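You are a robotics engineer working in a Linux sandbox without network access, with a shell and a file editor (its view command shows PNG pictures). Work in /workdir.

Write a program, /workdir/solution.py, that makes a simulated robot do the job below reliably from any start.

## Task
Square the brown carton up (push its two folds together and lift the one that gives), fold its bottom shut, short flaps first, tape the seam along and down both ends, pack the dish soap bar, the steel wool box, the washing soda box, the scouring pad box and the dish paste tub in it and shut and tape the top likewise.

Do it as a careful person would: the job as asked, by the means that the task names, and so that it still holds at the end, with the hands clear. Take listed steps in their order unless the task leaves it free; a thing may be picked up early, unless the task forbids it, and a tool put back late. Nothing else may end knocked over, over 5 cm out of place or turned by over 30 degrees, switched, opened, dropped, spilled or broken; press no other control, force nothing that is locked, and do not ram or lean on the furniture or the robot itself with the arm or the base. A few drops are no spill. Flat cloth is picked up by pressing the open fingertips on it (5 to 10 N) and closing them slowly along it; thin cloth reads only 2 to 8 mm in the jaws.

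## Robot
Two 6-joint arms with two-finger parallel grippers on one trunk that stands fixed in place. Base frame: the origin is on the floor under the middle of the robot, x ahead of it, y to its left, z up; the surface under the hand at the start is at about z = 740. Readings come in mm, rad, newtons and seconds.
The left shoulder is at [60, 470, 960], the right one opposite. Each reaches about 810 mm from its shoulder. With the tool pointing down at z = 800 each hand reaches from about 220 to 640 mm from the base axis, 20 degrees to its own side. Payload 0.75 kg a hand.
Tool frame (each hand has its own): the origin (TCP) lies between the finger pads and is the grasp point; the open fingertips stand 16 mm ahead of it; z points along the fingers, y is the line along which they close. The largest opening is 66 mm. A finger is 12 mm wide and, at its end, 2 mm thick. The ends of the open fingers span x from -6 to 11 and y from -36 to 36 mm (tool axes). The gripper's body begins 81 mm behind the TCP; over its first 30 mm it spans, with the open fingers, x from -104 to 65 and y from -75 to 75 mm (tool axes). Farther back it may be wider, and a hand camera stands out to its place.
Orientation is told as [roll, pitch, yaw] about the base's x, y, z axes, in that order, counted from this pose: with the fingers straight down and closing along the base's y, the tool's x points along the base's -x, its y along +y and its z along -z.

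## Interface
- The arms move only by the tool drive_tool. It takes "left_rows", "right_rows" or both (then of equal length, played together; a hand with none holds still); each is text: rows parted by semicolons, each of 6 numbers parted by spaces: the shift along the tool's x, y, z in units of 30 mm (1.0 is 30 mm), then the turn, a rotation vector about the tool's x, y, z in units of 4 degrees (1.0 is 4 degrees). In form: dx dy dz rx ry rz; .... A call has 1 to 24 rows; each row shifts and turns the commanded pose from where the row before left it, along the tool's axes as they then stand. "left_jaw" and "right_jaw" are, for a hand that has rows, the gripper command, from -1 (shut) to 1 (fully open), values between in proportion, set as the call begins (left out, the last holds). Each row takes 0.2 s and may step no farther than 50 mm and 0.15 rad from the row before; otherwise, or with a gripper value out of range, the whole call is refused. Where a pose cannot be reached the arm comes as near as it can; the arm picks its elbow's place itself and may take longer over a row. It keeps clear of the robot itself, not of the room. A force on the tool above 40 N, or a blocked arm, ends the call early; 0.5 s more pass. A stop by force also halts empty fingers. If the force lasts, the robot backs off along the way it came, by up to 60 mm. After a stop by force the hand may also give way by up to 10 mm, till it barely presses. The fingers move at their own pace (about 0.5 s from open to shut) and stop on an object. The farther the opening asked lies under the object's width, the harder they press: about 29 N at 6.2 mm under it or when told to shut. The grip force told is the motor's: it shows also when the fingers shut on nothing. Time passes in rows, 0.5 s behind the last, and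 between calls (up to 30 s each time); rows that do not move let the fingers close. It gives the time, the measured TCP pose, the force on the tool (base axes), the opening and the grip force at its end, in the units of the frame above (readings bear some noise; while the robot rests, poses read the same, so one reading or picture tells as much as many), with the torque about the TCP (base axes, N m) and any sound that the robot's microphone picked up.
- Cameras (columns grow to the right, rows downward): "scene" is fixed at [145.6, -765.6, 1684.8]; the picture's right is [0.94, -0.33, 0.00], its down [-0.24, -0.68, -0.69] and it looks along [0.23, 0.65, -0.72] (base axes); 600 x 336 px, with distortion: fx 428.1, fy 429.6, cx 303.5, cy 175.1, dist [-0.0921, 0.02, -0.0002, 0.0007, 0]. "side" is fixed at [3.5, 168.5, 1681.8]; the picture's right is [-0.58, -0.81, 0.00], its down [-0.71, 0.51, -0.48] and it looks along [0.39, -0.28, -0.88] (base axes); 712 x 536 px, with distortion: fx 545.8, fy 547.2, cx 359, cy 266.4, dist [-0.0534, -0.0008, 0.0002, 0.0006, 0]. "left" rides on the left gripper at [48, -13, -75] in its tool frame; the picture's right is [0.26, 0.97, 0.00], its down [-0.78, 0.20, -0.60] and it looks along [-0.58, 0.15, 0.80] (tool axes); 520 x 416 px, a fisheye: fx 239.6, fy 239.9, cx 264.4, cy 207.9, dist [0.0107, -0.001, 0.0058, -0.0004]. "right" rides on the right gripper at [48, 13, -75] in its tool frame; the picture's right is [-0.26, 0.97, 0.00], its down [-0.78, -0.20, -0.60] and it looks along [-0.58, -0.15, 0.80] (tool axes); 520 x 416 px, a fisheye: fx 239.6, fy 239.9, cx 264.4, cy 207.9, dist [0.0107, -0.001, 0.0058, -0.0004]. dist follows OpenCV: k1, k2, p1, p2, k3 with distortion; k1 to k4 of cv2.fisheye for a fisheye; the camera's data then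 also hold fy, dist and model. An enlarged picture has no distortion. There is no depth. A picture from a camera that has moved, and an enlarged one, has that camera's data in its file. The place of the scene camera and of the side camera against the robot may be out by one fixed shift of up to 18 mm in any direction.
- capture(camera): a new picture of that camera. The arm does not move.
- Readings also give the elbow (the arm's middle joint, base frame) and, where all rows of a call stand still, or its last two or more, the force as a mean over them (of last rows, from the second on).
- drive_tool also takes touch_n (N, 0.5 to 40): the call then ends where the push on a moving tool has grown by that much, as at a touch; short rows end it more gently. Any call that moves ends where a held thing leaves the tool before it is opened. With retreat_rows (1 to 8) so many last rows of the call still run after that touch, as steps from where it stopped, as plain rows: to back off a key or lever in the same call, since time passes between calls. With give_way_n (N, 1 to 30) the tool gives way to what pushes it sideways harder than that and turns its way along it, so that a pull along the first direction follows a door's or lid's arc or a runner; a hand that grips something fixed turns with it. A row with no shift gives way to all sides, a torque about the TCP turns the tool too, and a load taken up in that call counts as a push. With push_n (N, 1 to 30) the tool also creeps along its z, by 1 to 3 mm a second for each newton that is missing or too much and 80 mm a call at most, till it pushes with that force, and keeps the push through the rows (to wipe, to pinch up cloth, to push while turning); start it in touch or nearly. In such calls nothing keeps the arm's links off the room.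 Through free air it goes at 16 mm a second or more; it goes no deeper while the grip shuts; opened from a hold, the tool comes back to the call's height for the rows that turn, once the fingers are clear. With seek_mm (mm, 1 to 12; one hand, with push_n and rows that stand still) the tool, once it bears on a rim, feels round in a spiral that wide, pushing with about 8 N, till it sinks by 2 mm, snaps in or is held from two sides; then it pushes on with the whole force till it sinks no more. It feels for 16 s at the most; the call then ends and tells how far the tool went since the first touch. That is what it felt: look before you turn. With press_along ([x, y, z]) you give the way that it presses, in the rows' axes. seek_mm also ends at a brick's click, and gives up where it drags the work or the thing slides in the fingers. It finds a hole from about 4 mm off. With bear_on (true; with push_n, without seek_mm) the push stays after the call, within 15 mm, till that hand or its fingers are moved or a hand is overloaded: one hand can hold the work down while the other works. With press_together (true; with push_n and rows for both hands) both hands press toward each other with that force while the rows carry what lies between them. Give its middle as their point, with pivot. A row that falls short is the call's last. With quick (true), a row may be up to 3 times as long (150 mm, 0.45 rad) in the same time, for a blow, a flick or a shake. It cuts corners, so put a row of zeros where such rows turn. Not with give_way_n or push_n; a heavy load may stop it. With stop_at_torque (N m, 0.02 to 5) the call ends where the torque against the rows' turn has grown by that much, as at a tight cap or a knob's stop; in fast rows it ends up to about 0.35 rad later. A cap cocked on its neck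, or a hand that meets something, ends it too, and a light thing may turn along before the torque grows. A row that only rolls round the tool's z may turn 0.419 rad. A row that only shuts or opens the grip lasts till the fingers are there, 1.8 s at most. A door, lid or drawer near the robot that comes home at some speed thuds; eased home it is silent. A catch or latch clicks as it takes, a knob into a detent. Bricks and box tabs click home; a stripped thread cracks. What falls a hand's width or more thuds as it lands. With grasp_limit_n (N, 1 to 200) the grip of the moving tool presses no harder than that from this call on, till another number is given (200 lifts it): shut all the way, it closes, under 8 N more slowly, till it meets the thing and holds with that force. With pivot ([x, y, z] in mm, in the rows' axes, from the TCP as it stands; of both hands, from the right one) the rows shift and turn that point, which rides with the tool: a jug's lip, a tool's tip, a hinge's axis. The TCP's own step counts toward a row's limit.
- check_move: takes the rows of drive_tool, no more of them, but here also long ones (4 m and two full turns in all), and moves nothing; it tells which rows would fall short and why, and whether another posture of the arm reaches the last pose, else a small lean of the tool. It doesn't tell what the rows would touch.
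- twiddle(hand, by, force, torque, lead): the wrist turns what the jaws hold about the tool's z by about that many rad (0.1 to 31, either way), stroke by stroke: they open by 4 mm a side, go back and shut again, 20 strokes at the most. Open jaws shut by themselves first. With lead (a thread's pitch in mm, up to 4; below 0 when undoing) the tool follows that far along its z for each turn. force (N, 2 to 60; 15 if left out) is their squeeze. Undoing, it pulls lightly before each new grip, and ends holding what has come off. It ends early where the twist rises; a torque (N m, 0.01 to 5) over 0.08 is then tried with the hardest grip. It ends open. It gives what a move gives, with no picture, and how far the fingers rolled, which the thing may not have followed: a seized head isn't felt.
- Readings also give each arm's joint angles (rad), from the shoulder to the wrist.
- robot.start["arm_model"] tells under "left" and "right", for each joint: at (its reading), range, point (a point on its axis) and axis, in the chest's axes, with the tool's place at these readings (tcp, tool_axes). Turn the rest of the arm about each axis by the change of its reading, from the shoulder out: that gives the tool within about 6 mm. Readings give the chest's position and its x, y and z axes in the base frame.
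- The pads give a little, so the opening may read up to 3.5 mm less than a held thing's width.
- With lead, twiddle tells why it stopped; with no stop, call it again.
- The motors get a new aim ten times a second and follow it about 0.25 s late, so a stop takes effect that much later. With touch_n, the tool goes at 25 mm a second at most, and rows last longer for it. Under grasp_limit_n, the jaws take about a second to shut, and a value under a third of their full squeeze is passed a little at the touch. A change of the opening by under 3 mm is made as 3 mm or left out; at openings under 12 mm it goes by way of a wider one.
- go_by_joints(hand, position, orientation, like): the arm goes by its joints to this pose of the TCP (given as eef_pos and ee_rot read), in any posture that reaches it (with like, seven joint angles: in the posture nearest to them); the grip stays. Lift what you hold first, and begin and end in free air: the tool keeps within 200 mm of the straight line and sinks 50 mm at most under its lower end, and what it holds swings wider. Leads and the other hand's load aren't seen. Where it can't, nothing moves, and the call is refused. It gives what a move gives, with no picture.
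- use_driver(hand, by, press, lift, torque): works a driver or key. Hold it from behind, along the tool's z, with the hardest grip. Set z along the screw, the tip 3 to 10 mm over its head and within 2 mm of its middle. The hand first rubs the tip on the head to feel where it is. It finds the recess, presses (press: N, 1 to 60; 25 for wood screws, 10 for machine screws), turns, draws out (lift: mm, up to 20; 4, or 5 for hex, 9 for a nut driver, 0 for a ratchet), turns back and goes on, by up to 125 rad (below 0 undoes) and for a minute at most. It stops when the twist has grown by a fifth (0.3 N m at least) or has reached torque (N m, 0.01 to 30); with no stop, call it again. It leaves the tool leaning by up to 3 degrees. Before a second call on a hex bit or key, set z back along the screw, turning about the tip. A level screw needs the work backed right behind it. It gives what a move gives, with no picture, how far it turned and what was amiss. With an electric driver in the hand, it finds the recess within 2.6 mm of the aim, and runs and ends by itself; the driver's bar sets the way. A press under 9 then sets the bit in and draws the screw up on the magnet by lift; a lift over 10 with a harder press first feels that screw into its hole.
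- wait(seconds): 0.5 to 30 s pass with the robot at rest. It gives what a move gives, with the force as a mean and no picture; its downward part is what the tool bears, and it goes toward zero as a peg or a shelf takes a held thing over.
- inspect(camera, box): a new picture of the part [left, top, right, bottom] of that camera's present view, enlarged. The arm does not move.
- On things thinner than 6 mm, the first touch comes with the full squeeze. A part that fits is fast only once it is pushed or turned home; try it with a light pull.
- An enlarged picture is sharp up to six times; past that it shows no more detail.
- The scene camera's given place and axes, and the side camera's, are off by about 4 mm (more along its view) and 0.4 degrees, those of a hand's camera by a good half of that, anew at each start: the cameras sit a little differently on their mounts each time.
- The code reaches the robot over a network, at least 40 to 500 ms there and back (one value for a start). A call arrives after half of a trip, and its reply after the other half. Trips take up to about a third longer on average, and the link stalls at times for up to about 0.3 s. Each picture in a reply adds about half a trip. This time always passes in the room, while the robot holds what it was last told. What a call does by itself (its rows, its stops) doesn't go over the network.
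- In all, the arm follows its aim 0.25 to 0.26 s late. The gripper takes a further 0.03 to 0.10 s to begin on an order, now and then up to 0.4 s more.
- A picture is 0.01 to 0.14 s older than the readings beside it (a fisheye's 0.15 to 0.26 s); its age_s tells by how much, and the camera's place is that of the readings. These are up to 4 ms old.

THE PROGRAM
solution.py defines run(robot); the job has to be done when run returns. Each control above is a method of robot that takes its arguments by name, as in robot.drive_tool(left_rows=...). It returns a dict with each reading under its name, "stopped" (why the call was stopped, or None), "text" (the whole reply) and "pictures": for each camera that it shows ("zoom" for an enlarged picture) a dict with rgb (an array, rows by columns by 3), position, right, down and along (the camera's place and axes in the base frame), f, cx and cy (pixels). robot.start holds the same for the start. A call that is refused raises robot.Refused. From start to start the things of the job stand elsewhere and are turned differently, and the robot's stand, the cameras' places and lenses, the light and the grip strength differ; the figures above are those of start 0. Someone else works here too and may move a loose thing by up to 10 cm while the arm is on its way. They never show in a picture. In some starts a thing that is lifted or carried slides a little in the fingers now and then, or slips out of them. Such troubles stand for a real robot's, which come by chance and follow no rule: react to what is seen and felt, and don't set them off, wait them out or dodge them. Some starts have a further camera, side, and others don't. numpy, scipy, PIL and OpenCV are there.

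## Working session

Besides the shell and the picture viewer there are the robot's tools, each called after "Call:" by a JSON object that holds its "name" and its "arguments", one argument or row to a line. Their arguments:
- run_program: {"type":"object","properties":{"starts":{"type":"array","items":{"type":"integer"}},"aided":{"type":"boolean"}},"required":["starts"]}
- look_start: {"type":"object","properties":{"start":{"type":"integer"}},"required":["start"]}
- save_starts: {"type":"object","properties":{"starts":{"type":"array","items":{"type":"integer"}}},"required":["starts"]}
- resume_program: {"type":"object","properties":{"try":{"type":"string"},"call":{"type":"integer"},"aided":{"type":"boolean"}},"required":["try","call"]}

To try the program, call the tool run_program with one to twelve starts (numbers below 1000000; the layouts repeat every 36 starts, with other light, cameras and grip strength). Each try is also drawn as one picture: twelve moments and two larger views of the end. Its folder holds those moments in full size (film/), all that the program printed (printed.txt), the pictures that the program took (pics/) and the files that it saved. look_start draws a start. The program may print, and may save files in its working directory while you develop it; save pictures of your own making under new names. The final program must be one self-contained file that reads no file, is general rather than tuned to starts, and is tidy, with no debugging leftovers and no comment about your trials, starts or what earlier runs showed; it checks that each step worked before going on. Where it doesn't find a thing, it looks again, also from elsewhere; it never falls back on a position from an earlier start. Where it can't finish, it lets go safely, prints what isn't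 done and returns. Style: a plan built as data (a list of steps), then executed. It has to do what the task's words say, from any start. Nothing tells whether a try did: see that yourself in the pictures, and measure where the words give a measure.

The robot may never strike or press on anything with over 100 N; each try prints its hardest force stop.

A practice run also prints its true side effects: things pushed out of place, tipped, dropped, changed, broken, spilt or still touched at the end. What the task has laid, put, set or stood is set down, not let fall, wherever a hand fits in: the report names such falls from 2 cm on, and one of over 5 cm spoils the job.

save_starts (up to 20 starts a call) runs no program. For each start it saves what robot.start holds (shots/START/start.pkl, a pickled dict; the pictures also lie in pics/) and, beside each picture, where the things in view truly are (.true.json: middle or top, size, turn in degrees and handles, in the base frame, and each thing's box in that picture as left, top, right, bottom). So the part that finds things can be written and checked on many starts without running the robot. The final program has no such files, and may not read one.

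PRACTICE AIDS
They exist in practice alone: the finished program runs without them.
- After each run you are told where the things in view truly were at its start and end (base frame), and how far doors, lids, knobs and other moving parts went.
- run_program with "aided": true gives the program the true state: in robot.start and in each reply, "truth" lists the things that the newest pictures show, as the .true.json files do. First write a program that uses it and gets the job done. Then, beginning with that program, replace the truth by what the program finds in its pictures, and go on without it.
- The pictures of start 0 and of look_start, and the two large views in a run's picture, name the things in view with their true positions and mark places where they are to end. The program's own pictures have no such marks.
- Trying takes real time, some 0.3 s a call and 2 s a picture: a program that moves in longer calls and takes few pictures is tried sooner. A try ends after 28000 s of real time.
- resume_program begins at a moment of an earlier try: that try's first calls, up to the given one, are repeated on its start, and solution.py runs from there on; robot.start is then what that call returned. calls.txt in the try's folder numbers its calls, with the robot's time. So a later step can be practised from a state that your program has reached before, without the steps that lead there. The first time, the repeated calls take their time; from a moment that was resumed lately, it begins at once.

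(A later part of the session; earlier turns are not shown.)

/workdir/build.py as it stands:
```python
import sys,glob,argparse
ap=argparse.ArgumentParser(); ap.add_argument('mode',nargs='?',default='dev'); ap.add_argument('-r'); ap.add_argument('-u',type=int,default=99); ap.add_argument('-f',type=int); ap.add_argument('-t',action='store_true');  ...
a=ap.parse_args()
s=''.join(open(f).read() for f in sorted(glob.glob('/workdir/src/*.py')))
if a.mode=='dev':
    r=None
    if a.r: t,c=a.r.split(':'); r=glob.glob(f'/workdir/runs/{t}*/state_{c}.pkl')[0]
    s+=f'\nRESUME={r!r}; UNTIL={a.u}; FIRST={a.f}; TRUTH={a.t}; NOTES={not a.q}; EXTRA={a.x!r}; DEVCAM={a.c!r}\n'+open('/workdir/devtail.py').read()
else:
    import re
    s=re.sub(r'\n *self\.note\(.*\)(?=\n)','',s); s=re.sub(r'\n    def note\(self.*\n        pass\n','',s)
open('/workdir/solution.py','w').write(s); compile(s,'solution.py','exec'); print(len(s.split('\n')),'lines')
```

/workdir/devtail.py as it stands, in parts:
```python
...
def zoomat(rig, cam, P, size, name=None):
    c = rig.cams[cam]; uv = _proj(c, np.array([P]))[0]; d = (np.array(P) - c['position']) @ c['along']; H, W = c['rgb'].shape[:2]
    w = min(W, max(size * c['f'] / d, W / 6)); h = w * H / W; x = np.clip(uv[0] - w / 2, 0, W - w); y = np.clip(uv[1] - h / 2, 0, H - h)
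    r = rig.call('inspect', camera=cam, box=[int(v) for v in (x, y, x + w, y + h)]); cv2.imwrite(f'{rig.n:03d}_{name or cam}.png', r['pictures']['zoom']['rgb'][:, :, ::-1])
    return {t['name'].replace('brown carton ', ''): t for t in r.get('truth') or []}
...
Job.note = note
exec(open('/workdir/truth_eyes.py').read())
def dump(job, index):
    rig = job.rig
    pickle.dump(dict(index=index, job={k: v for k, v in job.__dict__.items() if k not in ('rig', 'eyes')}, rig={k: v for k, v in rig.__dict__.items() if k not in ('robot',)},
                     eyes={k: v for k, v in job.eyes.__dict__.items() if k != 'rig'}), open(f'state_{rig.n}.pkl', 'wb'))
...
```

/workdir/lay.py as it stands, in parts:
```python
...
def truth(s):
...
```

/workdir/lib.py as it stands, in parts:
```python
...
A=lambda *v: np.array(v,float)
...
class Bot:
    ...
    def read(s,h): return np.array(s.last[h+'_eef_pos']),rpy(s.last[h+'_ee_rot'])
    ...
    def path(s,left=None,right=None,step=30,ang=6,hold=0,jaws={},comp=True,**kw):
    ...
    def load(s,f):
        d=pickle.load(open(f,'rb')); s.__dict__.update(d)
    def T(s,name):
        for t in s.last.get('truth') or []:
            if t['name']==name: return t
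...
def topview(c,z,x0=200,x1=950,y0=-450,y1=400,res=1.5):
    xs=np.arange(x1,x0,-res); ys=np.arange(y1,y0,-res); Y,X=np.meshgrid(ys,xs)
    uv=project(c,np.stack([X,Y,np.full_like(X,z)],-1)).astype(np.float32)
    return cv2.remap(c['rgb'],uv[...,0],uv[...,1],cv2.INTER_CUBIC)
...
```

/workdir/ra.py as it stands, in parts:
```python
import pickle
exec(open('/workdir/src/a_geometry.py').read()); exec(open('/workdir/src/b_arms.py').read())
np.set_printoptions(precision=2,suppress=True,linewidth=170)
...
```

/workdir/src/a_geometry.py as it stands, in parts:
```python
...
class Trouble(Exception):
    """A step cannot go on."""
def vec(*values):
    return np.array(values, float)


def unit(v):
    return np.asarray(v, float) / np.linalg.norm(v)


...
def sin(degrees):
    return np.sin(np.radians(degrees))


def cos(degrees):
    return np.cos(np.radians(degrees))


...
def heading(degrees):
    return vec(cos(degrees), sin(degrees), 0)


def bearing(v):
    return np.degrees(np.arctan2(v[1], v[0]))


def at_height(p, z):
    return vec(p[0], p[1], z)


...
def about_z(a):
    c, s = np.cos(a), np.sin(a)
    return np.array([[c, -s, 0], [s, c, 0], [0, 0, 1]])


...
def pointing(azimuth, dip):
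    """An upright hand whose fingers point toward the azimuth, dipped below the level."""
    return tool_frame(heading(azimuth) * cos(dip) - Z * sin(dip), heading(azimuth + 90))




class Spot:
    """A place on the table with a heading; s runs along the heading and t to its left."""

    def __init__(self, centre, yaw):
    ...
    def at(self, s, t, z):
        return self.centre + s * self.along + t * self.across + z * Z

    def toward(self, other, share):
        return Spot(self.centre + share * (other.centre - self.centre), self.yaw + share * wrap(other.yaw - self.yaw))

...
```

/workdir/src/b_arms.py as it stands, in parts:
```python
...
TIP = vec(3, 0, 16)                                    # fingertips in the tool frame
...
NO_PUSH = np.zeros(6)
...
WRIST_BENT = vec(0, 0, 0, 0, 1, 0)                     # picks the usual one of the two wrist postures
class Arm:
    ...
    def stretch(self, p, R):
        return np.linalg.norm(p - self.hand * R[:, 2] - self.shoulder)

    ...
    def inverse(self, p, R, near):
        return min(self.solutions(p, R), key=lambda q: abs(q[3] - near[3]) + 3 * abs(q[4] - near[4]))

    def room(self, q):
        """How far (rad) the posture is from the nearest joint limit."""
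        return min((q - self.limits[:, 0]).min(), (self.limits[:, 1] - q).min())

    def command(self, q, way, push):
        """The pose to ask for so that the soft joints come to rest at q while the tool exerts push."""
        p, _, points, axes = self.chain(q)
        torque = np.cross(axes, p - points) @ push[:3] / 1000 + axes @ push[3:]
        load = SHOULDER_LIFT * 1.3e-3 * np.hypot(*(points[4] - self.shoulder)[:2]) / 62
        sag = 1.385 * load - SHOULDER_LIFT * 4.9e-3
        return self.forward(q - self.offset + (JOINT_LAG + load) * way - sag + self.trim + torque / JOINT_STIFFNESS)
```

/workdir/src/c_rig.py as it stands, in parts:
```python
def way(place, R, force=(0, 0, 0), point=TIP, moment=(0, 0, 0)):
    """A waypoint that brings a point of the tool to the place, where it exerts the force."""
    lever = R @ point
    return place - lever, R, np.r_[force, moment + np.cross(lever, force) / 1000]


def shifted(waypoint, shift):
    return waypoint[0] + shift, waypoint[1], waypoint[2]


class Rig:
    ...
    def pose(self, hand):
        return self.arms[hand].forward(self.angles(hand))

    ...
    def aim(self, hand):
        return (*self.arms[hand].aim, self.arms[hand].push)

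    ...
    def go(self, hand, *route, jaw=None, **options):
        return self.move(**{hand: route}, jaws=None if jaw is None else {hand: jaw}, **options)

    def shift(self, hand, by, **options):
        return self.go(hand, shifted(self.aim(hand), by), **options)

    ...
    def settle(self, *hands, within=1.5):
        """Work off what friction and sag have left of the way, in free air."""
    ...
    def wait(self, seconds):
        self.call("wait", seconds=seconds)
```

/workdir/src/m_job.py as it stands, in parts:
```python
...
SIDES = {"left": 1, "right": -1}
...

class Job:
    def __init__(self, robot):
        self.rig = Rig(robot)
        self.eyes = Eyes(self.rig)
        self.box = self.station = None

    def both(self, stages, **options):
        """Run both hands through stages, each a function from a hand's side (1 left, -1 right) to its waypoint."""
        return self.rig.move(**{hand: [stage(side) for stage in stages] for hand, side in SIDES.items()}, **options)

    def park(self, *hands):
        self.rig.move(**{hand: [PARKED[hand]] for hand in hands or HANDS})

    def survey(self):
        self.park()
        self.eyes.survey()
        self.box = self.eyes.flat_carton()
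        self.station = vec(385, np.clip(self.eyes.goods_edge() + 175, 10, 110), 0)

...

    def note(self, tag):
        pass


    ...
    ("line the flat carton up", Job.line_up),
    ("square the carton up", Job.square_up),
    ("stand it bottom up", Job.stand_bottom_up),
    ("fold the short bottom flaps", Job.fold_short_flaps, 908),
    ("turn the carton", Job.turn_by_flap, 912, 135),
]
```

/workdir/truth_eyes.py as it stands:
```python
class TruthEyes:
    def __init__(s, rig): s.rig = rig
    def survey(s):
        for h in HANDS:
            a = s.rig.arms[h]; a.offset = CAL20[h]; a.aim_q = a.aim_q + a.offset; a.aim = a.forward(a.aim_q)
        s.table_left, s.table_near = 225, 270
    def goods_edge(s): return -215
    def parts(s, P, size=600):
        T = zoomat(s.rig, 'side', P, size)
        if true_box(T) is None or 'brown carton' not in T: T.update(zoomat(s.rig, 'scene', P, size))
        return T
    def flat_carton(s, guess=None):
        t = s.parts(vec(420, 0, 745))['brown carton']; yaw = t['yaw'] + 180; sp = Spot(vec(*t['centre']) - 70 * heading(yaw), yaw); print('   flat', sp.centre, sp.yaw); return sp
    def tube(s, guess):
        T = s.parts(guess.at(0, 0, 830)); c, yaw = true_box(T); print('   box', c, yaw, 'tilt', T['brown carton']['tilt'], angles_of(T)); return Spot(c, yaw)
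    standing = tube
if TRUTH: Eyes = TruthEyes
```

View /workdir/v/m2.png

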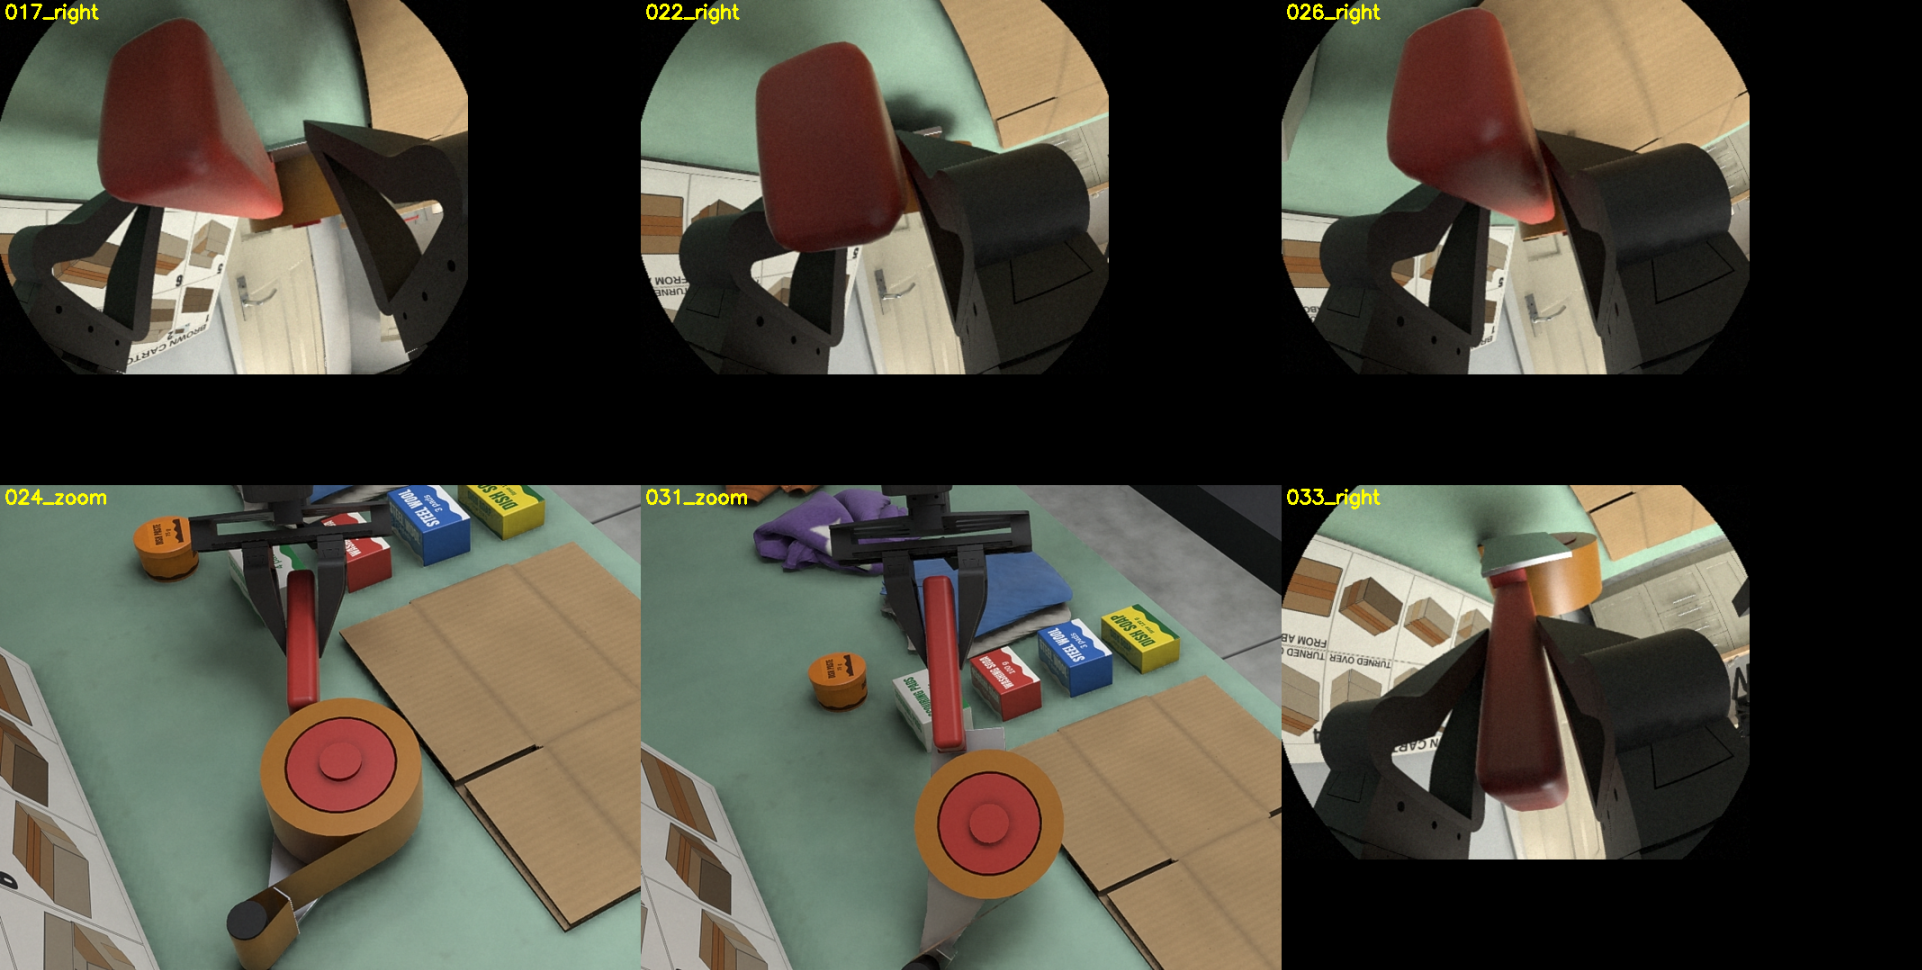

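```bash
cd /workdir && cat > gl.py <<'E'
import sys; sys.path.insert(0,'/workdir')
from lay import *
out={}
ims=[]
for s in range(36):
    st=pickle.load(open(f'shots/{s}/start.pkl','rb')); T=truth(s); res=[]
    for cam in ('side','scene'):
        c=st['pictures'][cam]
        v=topview(c,792,500,900,-250,400,1.).astype(float); m=((v[...,0]>1.9*v[...,1])&(v[...,0]>1.9*v[...,2])&(v[...,0]>50)).astype(np.uint8)
        d=cv2.distanceTransform(cv2.morphologyEx(m,cv2.MORPH_CLOSE,np.ones((7,7))),cv2.DIST_L2,5); i,j=np.unravel_index(d.argmax(),d.shape)
        hub=A(900-i,400-j); ii,jj=np.nonzero(m); P=np.c_[900-ii,400-jj]-hub
        k=(P[:,1]<-70)&(P[:,1]>-200)&(abs(P[:,0]-25)<45)
        hx=np.median(P[k,0]) if k.sum()>50 else np.nan
        w=topview(c,740,500,1000,-250,400,1.).astype(float); col=w[:,int(400-hub[1]-100):int(400-hub[1]-60)].mean(1); g=col[:,1]/(col[:,0]+1); top=int(1000-hub[0]-70)
        white=np.nonzero((g[:top]<1.06)&(col[:top].mean(1)>90))[0]
        res.append((round(d.max()),hub,hx,1000-white.max() if len(white) else np.nan))
    r=max(res,key=lambda r:(min(r[0],33),r is res[0]))
    hub=r[1]; end=hub+A(25.5,-182)
    items={n:t['centre'][:2] for n,t in T.items() if any(k in n for k in('soap','wool','soda','pad','tub'))}
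    out[s]=dict(hub=hub,items=items)
    print(s,r[0],'hub',hub,'Rend %.0f Lhub %.0f'%(np.linalg.norm(end-A(60,-470)),np.linalg.norm(hub-A(60,470))),'leaf',res[0][3],res[1][3],'gap',np.nanmin([res[0][3],res[1][3]])-hub[0]-73,' '.join(f'{n.split()[-2][:4]}({p[0]:.0f},{p[1]:.0f})' for n,p in sorted(items.items(),key=lambda x:x[1][0])))
pickle.dump(out,open('layouts.pkl','wb'))
E
python3 gl.py 2>/dev/null
```

```text
0 37 hub [611. 143.] Rend 720 Lhub 641 leaf 817 682 gap -2.0 soap(293,-170) wool(377,-204) soda(455,-193) pad(543,-201) past(634,-155)
1 37 hub [693. 101.] Rend 765 Lhub 733 leaf 764 764 gap -2.0 soap(341,-135) wool(439,-156) soda(533,-126) pad(630,-206) past(729,-230)
2 37 hub [608. 104.] Rend 695 Lhub 659 leaf 738 746 gap 57.0 soap(295,-149) wool(367,-133) soda(455,-132) pad(537,-155) past(642,-218)
3 37 hub [647.  35.] Rend 692 Lhub 731 leaf 718 763 gap -2.0 soap(347,-230) wool(425,-255) soda(506,-255) pad(596,-247) past(713,-333)
4 37 hub [638. -51.] Rend 648 Lhub 778 leaf 752 771 gap 41.0 soap(287,-303) wool(367,-307) soda(455,-281) pad(537,-305) past(617,-327)
5 37 hub [718.  30.] Rend 754 Lhub 792 leaf 789 836 gap -2.0 soap(378,-247) wool(464,-244) soda(544,-248) pad(633,-245) past(723,-293)
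6 38 hub [650.  55.] Rend 705 Lhub 721 leaf 721 711 gap -12.0 soap(324,-193) wool(453,-222) soda(539,-233) past(646,-201) pad(725,-344)
7 37 hub [630.  66.] Rend 693 Lhub 699 leaf 738 808 gap 35.0 soap(308,-244) wool(384,-243) soda(464,-240) pad(557,-216) past(618,-367)
8 37 hub [672. 116.] Rend 755 Lhub 707 leaf 922 743 gap -2.0 soap(328,-123) wool(411,-150) soda(534,-158) past(618,-151) pad(724,-210)
9 27 hub [640. -35.] Rend 656 Lhub 769 leaf 741 758 gap 28.0 soap(300,-273) wool(392,-272) pad(541,-250) soda(615,-294) past(689,-299)
10 37 hub [662. 152.] Rend 766 Lhub 681 leaf 998 738 gap 3.0 soap(320,-115) wool(407,-114) soda(475,-113) pad(629,-116) past(674,-222)
11 37 hub [699.  13.] Rend 729 Lhub 786 leaf 784 770 gap -2.0 soap(335,-228) wool(430,-227) soda(501,-244) pad(583,-211) past(722,-247)
12 37 hub [652. 137.] Rend 750 Lhub 679 leaf 723 nan gap -2.0 soap(334,-181) wool(425,-174) soda(506,-178) pad(596,-193) past(690,-268)
13 38 hub [684. 119.] Rend 766 Lhub 716 leaf 758 810 gap 1.0 soap(339,-129) wool(432,-148) soda(502,-155) pad(579,-131) past(671,-181)
14 37 hub [668. 146.] Rend 768 Lhub 689 leaf 763 741 gap 0.0 soap(304,-124) wool(396,-147) soda(469,-135) pad(584,-113) past(697,-209)
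15 37 hub [688. 143.] Rend 783 Lhub 708 leaf 779 752 gap -9.0 soap(302,-247) wool(395,-116) soda(503,-111) pad(579,-131) past(665,-203)
16 36 hub [626. 137.] Rend 728 Lhub 657 leaf 697 716 gap -2.0 soap(294,-199) wool(365,-161) soda(458,-165) pad(614,-173) past(629,-341)
17 37 hub [643.  25.] Rend 684 Lhub 733 leaf 715 794 gap -1.0 soap(337,-246) wool(502,-214) pad(587,-255) soda(674,-329) past(706,-243)
18 38 hub [627. 137.] Rend 729 Lhub 658 leaf 698 728 gap -2.0 soap(308,-223) wool(427,-152) soda(515,-157) pad(658,-135) past(698,-248)
19 37 hub [664. -42.] Rend 676 Lhub 792 leaf 735 774 gap -2.0 soap(300,-280) wool(378,-301) soda(452,-291) pad(531,-293) past(631,-305)
20 37 hub [635.  14.] Rend 672 Lhub 734 leaf 786 783 gap 75.0 soap(344,-255) wool(425,-255) soda(506,-255) pad(587,-255) past(650,-343)
21 36 hub [624. 134.] Rend 725 Lhub 656 leaf 957 708 gap 11.0 soap(289,-166) wool(377,-191) soda(460,-160) pad(530,-173) past(616,-154)
22 38 hub [650.  -3.] Rend 678 Lhub 756 leaf 762 769 gap 39.0 soap(331,-239) wool(426,-202) soda(507,-212) pad(587,-255) past(686,-267)
23 37 hub [613.  35.] Rend 663 Lhub 704 leaf 762 870 gap 76.0 soap(297,-224) wool(375,-229) soda(450,-227) pad(595,-237) past(603,-351)
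24 37 hub [592. 212.] Rend 749 Lhub 591 leaf 717 668 gap 3.0 soap(297,-90) wool(373,-79) soda(460,-71) pad(595,-99) past(596,-249)
25 37 hub [609. 156.] Rend 726 Lhub 632 leaf 680 nan gap -2.0 soap(298,-137) soda(416,-150) pad(560,-133) past(647,-142) wool(694,-255)
26 37 hub [596.  57.] Rend 659 Lhub 677 leaf 667 742 gap -2.0 soap(294,-205) wool(375,-205) soda(456,-205) pad(537,-205) past(656,-283)
27 37 hub [659.  71.] Rend 720 Lhub 720 leaf nan 999 gap 267.0 soap(315,-224) wool(414,-238) soda(521,-219) past(636,-380) pad(661,-220)
28 37 hub [685. -42.] Rend 695 Lhub 808 leaf 815 756 gap -2.0 soap(324,-230) wool(454,-249) soda(560,-241) pad(652,-341) past(733,-289)
29 37 hub [674.  19.] Rend 709 Lhub 762 leaf 745 822 gap -2.0 soap(330,-236) wool(425,-255) soda(509,-222) pad(593,-255) past(716,-270)
30 37 hub [614.  54.] Rend 673 Lhub 693 leaf 764 775 gap 77.0 soap(294,-205) soda(383,-213) pad(482,-204) past(621,-195) wool(623,-295)
31 36 hub [617. 154.] Rend 731 Lhub 640 leaf 761 763 gap 71.0 soda(363,-148) soap(509,-145) pad(599,-246) past(610,-133) wool(688,-237)
32 37 hub [689.  53.] Rend 738 Lhub 755 leaf 760 816 gap -2.0 soap(329,-247) wool(413,-175) soda(503,-219) past(613,-216) pad(710,-228)
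33 37 hub [669. 104.] Rend 746 Lhub 711 leaf 740 747 gap -2.0 soap(324,-163) wool(427,-92) pad(518,-123) past(634,-165) soda(639,-277)
34 37 hub [703.  98.] Rend 772 Lhub 743 leaf 774 810 gap -2.0 soap(321,-143) wool(417,-126) soda(506,-118) pad(588,-123) past(712,-247)
35 37 hub [675.  51.] Rend 725 Lhub 744 leaf 746 809 gap -2.0 soap(335,-221) soda(446,-262) pad(548,-263) past(666,-215) wool(676,-303)
```

```bash
cd /workdir && cat > /tmp/g2.py <<'E'
import sys; sys.path.insert(0,'/workdir')
from lay import *
L=pickle.load(open('layouts.pkl','rb')); ims=[]
for s in (5,20,24,15,34,32,0,28):
    st=pickle.load(open(f'shots/{s}/start.pkl','rb')); c=st['pictures']['side']; h=L[s]['hub']
    x1=int(h[0]+250); y1=int(h[1]+200)
    v=topview(c,740,x1-330,x1,y1-360,y1,1.)[:,:,::-1].copy()
    cv2.circle(v,(int(y1-h[1]-106),int(x1-h[0]-61)),12,(255,255,0),1); cv2.circle(v,(200,250),54,(255,255,0),1)
    for k in range(0,251,50): cv2.line(v,(0,250-k),(12,250-k),(0,255,255),1); cv2.putText(v,str(k),(14,254-k),0,0.4,(0,255,255))
    cv2.putText(v,str(s),(320,20),0,0.7,(255,0,255),2); ims.append(v)
cv2.imwrite('v/m.png',np.vstack([np.hstack(ims[:4]),np.hstack(ims[4:])]))
E
python3 /tmp/g2.py
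```

```text
(no output)
```

View /workdir/v/m.png

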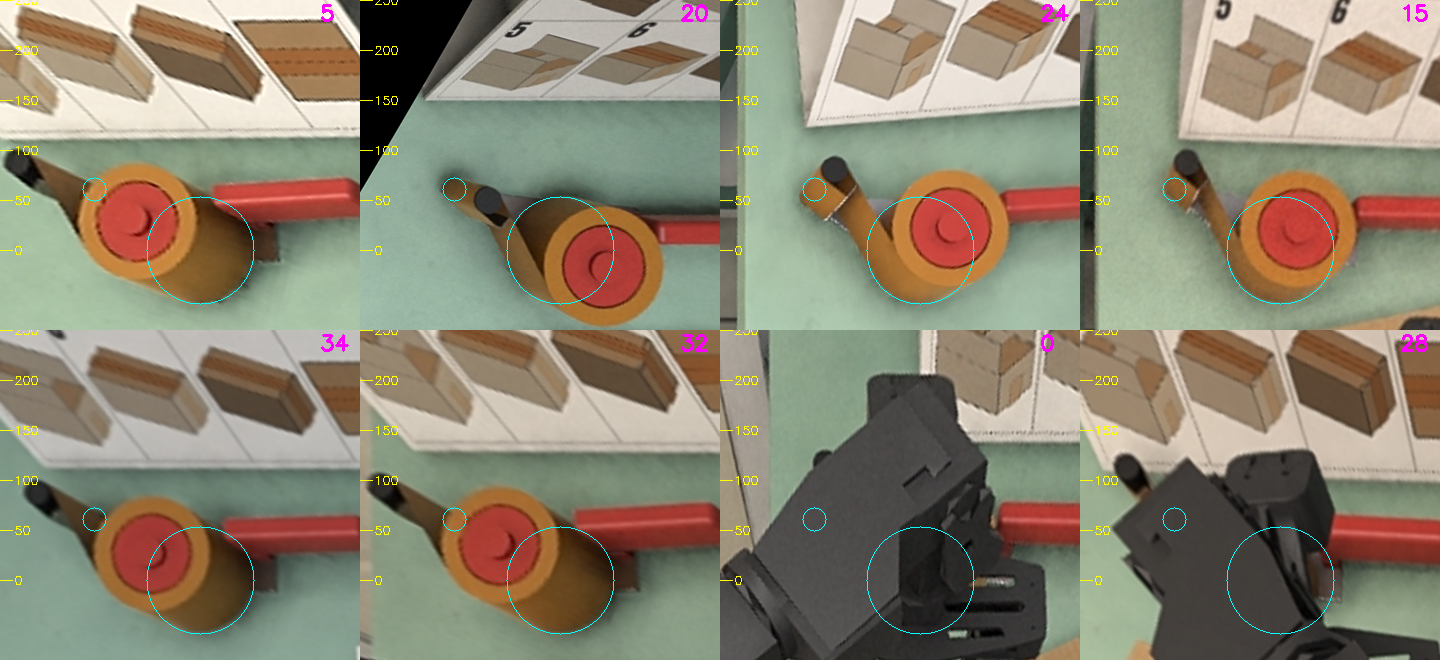

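```bash
cd /workdir
python3 - <<'E'
import re
p='/workdir/src/b_arms.py'; s=open(p).read()
s=s.replace('''    def command(self''','''    def reaches(self, waypoint, stretch=572):
        p, R = waypoint[:2]
        return self.stretch(p, R) < stretch and self.room(self.inverse(p, R, WRIST_BENT)) > 0.015

    def command(self''')
open(p,'w').write(s)
p='/workdir/src/a_geometry.py'; s=open(p).read()
s=s.replace('''heading(azimuth + 90))



''','''heading(azimuth + 90))


def on_edge(azimuth, dip, side=1):
    """The same hand rolled a quarter turn, so that the flat of a fingertip is what touches."""
    return pointing(azimuth, dip) @ about_z(side * np.pi / 2)

''')
open(p,'w').write(s)
p='/workdir/src/m_job.py'; s=open(p).read()
s=s.replace("self.station = vec(385, np.clip(self.eyes.goods_edge() + 175, 10, 110), 0)","self.station = vec(375, np.clip(self.eyes.goods_edge() + 150, 30, 105), 0)\n        self.gun = self.gun_home = self.eyes.gun()")
s=s.replace("self.box = self.station = None","self.box = self.station = self.gun = self.gun_home = self.held = None")
s=s.replace('''    def note(self, tag):''','''    def fold_long_flaps(self, hinge):
        """The left hand folds the far flap while the right steadies the carton; it ends up holding both flaps down."""
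        rig, lane = self.rig, self.lane()

        def pushing(hand, angle, bite=0, newtons=0, reach=42):
            out = SIDES[hand] * lane.across
            normal = out * cos(angle) + Z * sin(angle)
            place = (lane.at(5 + 35 * SIDES[hand], 0, hinge) + 71.75 * out + reach * (Z * cos(angle) - out * sin(angle))
                     + (3 - bite) * normal)
            R = self.on_lid(0, 0, 0)[1] if hand == "left" else pointing(lane.yaw + 90, 45)
            return way(place, R, -newtons * normal)

        def fold(hand):
            rig.go(hand, pushing(hand, 0, -50, reach=110), pushing(hand, 0, -15), jaw=0)
            rig.settle(hand)
            rig.go(hand, pushing(hand, 0), *[pushing(hand, angle, 0, 5) for angle in (15, 30, 45, 60, 75)],
                   pushing(hand, 90, 0, 20 if hand == "left" else 12), step=8, hold=1)
            self.note(hand + " folded")

        p, R, _ = rig.aim("right")
        rig.go("right", way(p + R @ TIP - 2 * Z, R, -10 * Z), hold=1)
        fold("left")
        rig.go("right", way(p + R @ TIP, R), jaw=36, hold=2)
        rig.shift("right", -60 * R[:, 2])
        fold("right")
        rig.go("left", self.on_lid(40, 30, hinge + 7), self.on_lid(42, -9, hinge + 9), self.on_lid(42, -9, hinge + 2, 16),
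               step=8, hold=1)
        rig.go("right", pushing("right", 90, -14), pushing("right", 60, -90), step=15)
        self.note("held")

    def lane(self):
        """The carton's seam, headed the way the tape is laid."""
        return Spot(self.box.centre, self.box.yaw - 180)

    def on_lid(self, s, t, z, newtons=0):
        lane = self.lane()
        return way(lane.at(s, t, z), on_edge(lane.yaw - 80, 45, -1), -newtons * Z)

    def draw_gun_nearer(self):
        """Where the right hand cannot get round the handle, the left drags the gun by its hub."""
        rig, shoulder = self.rig, self.rig.arms["right"].shoulder

        def beyond(gun):
            return np.hypot(*(gun.at(GUN_TAIL, HANDLE_SIDE, 0) - shoulder)[:2]) - 705

        for _ in range(3):
            gun = goal = self.gun
            offset = at_height(gun.centre - rig.arms["left"].shoulder, 0)
            touch = gun.at(0, 0, 797) - unit(offset) * np.clip(np.linalg.norm(offset) - 730, 0, 28)
            R = on_edge(bearing(offset), 46)
            if beyond(gun) < 15 or not rig.arms["left"].reaches(way(touch, R), 588):
                return
            while beyond(goal) > 0:
                goal = Spot(goal.centre - (vec(4, 1, 0) if goal.centre[0] > 610 else 4 * Y), goal.yaw)
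            slide = goal.centre - gun.centre
            rig.go("left", way(touch + 110 * Z - 60 * unit(offset), R), way(touch + 25 * Z, R), jaw=0)
            rig.settle("left")
            rig.go("left", way(touch + 3 * Z, R), way(touch - 2 * Z, R, -7 * Z), step=6, hold=1)
            rig.go("left", way(touch - 2 * Z + slide, R, 4 * unit(slide) - 7 * Z), step=6, hold=1)
            rig.go("left", way(touch + slide + 20 * Z, R), way(touch + slide + 110 * Z - 60 * unit(offset), R), step=15)
            self.park("left")
            self.gun = self.eyes.gun()

    def swing_handle(self, yaw):
        """Hook a finger round the end of the handle and swing the gun about its roll."""
        rig, gun = self.rig, self.gun

        def hooked(angle, slack=0, lift=0):
            corner = Spot(gun.centre, angle).at(GUN_TAIL, HANDLE_SIDE - 10, 772 + lift)
            for ease in np.linspace(0, 1, 11):
                azimuth, dip = min(angle, 62) - 24 * ease, 48 - 16 * ease
                waypoint = way(corner + 12 * heading(azimuth) + (31 - slack) * heading(azimuth + 90), pointing(azimuth, dip))
                if rig.arms["right"].reaches(waypoint, 572 + 16 * ease):
                    break
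            return waypoint

        rig.go("right", shifted(hooked(gun.yaw, 10), vec(-40, -40, 110)), hooked(gun.yaw, 10, 35), jaw=66)
        rig.settle("right")
        rig.go("right", hooked(gun.yaw, 10), step=10)
        self.note("hooked", at=gun.at(-60, 0, 780))
        rig.go("right", *[hooked(angle) for angle in np.linspace(gun.yaw, yaw, 6)], step=8, hold=1)
        self.note("swung", at=gun.at(-60, 0, 780))
        rig.go("right", hooked(yaw, 15), hooked(yaw, 15, 90), step=20)

    def take_handle(self, s, dip):
        rig = self.rig
        rig.go("right", shifted(on_handle(self.gun, s, dip), 100 * Z - 40 * self.gun.along), on_handle(self.gun, s, dip, 35), jaw=56)
        rig.settle("right")
        rig.go("right", on_handle(self.gun, s, dip), step=10)
        rig.settle("right")
        rig.grip("right", 0)
        self.note("gripped", at=self.gun.at(-60, 0, 780))

    def let_handle_go(self):
        rig = self.rig
        p, R, _ = rig.aim("right")
        rig.go("right", (p, R, NO_PUSH), jaw=56, hold=2)
        rig.go("right", (p + 45 * Z - 15 * R[:, 2], R, NO_PUSH), (p + 120 * Z - 60 * R[:, 2], R, NO_PUSH), step=20)

    def slide_gun(self, goal):
        """Take the gun by the end of its handle and slide it over the table."""
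        start = self.gun
        self.take_handle(END_GRIP, self.handle_dip(start, END_GRIP))
        stages = [start.toward(goal, share) for share in np.linspace(0.25, 1, 4)]
        self.rig.go("right", *[on_handle(gun, END_GRIP, self.handle_dip(gun, END_GRIP), 2) for gun in stages],
                    step=8, spin=3, hold=1)
        self.let_handle_go()

    def handle_dip(self, gun, s):
        """The steepest dip at which the right hand reaches that place on the handle, if any."""
        return next((dip for dip in range(48, 35, -2) if self.rig.arms["right"].reaches(on_handle(gun, s, dip), 580)), None)

    def lay_gun_ready(self):
        """Bring the gun to lie so that the right hand can take the middle of its handle."""
        arm = self.rig.arms["right"]
        for _ in range(6):
            gun = self.gun = self.eyes.gun()
            if gun.yaw < 72 and arm.reaches(on_handle(gun, MID_GRIP, 47), 578):
                return
            if gun.yaw < 72 and self.handle_dip(gun, END_GRIP):
                goal = gun
                while not arm.reaches(on_handle(goal, MID_GRIP, 47), 566):
                    goal = Spot(goal.at(-4, 0, 0), goal.yaw)
                self.slide_gun(goal)
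            else:
                self.swing_handle(min(62, gun.yaw - 8))
            self.park("right")
        raise Trouble("the tape gun could not be brought within reach")

    def take_gun(self):
        """Lift the gun by its handle and let it swing plumb between the fingers."""
        rig = self.rig
        self.lay_gun_ready()
        self.take_handle(MID_GRIP, 47)
        grip = self.gun.at(MID_GRIP, HANDLE_SIDE, 0)
        rig.go("right", way(grip + 880 * Z, pointing(self.gun.yaw, 47), 3 * Z),
               way(grip + 990 * Z - 20 * self.gun.along, pointing(self.gun.yaw - 5, 42), 5 * Z),
               way(HANGING, pointing(50, 24), 5 * Z), step=10, spin=3, hold=3)
        self.note("lifted", at=HANGING - 100 * Z)
        rig.grip("right", 0, grasp_limit_n=14)
        rig.wait(1.5)
        rig.grip("right", 0, grasp_limit_n=200)
        self.note("plumb", at=HANGING - 100 * Z)
        self.held = self.eyes.gun_in_hand()

    def note(self, tag, **where):''')
s=s.replace('''

class Job:''','''

# The lying gun is a Spot at the middle of its roll, headed toward its roller.
GUN_TAIL, END_GRIP, MID_GRIP, HANDLE_SIDE = -189, -165, -113, -25.5
HANGING = vec(530, -210, 1060)


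def on_handle(gun, s, dip, lift=0):
    return way(gun.at(s, HANDLE_SIDE, 767 + lift), pointing(gun.yaw, dip))


class Job:''',1)
s=s.replace('''    ("square the''','''    ("draw the tape gun nearer", Job.draw_gun_nearer),
    ("square the''')
s=s.replace('''    ("turn the carton", Job.turn_by_flap, 912, 135),''','''    ("lay the tape gun ready", Job.lay_gun_ready),
    ("turn the carton", Job.turn_by_flap, 912, 145),
    ("fold the long bottom flaps", Job.fold_long_flaps, 912),
    ("take the tape gun", Job.take_gun),''')
open(p,'w').write(s)
p='/workdir/truth_eyes.py'; s=open(p).read()
s=s.replace("    standing = tube\n",'''    standing = tube
    def find(s, name, P):
        for cam, size in (('side', 380), ('scene', 380), ('side', 250), ('scene', 250)):
            T = zoomat(s.rig, cam, P, size)
            if name in T: return T[name]
        raise Trouble('no ' + name)
    def gun(s):
        g = s.find('red tape gun', vec(690, 0, 780)); sp = Spot(g['centre'], g['yaw'] % 180); sp = Spot(sp.at(34.4, 9.5, 0), sp.yaw); print('   gun', sp.centre, sp.yaw, g['tilt']); return sp
    def gun_in_hand(s):
        p, R = s.rig.pose('right'); g = s.find('red tape gun', p - 80 * Z); c = vec(*g['centre']); e = unit(vec(*g['handles'][0]) - c)
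        W = unit(np.cross(e, R[:, 1])); V1 = np.cross(W, e); U = e * cos(9.66) + V1 * sin(9.66); V = np.cross(W, U); ro = c - 142 * U - 51.5 * V; G = R.T @ np.c_[U, V, W]
        print(f'   held: al {np.degrees(np.arctan2(G[0,0], -G[2,0])):.1f} pry {np.degrees(np.arcsin(G[1,0])):.1f} U {np.degrees(U)} roller {R.T @ (ro - p)} tip uvw {(p + R @ TIP - ro) @ np.c_[U, V, W]} world {ro}')
        return R.T @ (ro - p), G
''')
open(p,'w').write(s)
p='/workdir/build.py'; s=open(p).read()
E
python3 build.py -t
```

```text
779 lines
```

Call:
{"name": "run_program", "arguments": {
  "starts": [20],
  "aided": true
}}

```text
start 20: the program ran to its end; ended at 4 s after 6 calls; force stops 0; side effects: none; picture: runs/060_start20/film.png
truly, at the start (base frame, mm): brown carton middle [441.0, 70.0, 742.0], turned -90.0 degrees; dish soap bar middle [344.0, -255.0, 755.0], turned -88.0 degrees; brown carton inside top [396.0, 70.0, 813.0], turned -90.0 degrees; steel wool box middle [425.0, -255.0, 760.0], turned -92.0 degrees; washing soda box middle [506.0, -255.0, 758.0], turned -89.0 degrees; scouring pad box middle [587.0, -255.0, 759.0], turned -91.0 degrees; dish paste tub middle [650.0, -343.0, 759.0], turned -104.0 degrees; brown carton left wall middle [441.0, 100.0, 748.0], turned to 2.0 degrees (shut 90.0, open 0.0); brown carton left bottom flap middle [359.0, 100.0, 748.0], turned to 0.0 degrees (shut 90.0, open 0.0); folded blue t-shirt middle [461.0, -424.0, 770.0], turned -89.0 degrees; brown carton front bottom flap middle [355.0, 70.0, 742.0], turned to 0.0 degrees (shut 90.0, open 0.0); folded cream t-shirt middle [467.0, -419.0, 750.0], turned -91.0 degrees; brown carton left top flap middle [523.0, 100.0, 748.0], turned to 0.0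 degrees (shut 90.0, open 0.0); brown carton front top flap middle [527.0, 70.0, 742.0], turned to 0.0 degrees (shut 90.0, open 0.0); brown carton back wall middle [441.0, -70.0, 751.0], turned to 178.0 degrees (shut 90.0, open 0.0); brown carton back bottom flap middle [355.0, -70.0, 751.0], turned to 0.0 degrees (shut 90.0, open 0.0)
truly, at the end (base frame, mm): brown carton middle [441.0, 70.0, 742.0], turned -90.0 degrees; dish soap bar middle [344.0, -255.0, 755.0], turned -88.0 degrees; brown carton inside top [396.0, 70.0, 813.0], turned -90.0 degrees; steel wool box middle [425.0, -255.0, 760.0], turned -92.0 degrees; washing soda box middle [506.0, -255.0, 758.0], turned -89.0 degrees; scouring pad box middle [587.0, -255.0, 759.0], turned -91.0 degrees; dish paste tub middle [650.0, -343.0, 759.0], turned -104.0 degrees; folded blue t-shirt middle [461.0, -424.0, 770.0], turned -89.0 degrees; folded cream t-shirt middle [467.0, -419.0, 750.0], turned -91.0 degrees; brown carton left bottom flap middle [359.0, 100.0, 748.0], turned to 0.0 degrees (shut 90.0, open 0.0); brown carton right bottom flap middle [359.0, -100.0, 744.0], turned to -0.0 degrees (shut 90.0, open 0.0); brown carton back bottom flap middle [355.0, -70.0, 751.0], turned to 0.0 degrees (shut 90.0, open 0.0); brown carton left wall middle [441.0, 100.0, 748.0], turned to 2.0 degrees (shut 90.0, open 0.0); brown carton front bottom flap middle [355.0, 70.0, 742.0], turned to 0.0 degrees (shut 90.0, open 0.0); brown carton right wall middle [441.0, -100.0, 744.0], turned to 2.0 degrees (shut 90.0, open 0.0); brown carton back wall middle [441.0, -70.0, 751.0], turned to 178.0 degrees (shut 90.0, open 0.0)
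truly, parts that move: brown carton left wall turns from 90 (shut) to 0 (open) degrees: 2 at the start, 2 to 2 on the way, 2 at the end; brown carton left bottom flap turns from 90 (shut) to 0 (open) degrees: 0 at the start, 0 to 0 on the way, 0 at the end; brown carton front bottom flap turns from 90 (shut) to 0 (open) degrees: 0 at the start, 0 to 0 on the way, 0 at the end; brown carton left top flap turns from 90 (shut) to 0 (open) degrees: 0 at the start, 0 to 0 on the way, 0 at the end; brown carton front top flap turns from 90 (shut) to 0 (open) degrees: 0 at the start, 0 to 0 on the way, 0 at the end; brown carton back wall turns from 90 (shut) to 0 (open) degrees: 178 at the start, 178 to 178 on the way, 178 at the end; brown carton back bottom flap turns from 90 (shut) to 0 (open) degrees: 0 at the start, 0 to 0 on the way, 0 at the end; brown carton right bottom flap turns from 90 (shut) to 0 (open) degrees: -0 at the start, -0 to -0 on the way, -0 at the end
   flat [441.   0.   0.] 90.0
TROUBLE in look the table over : no red tape gun
```

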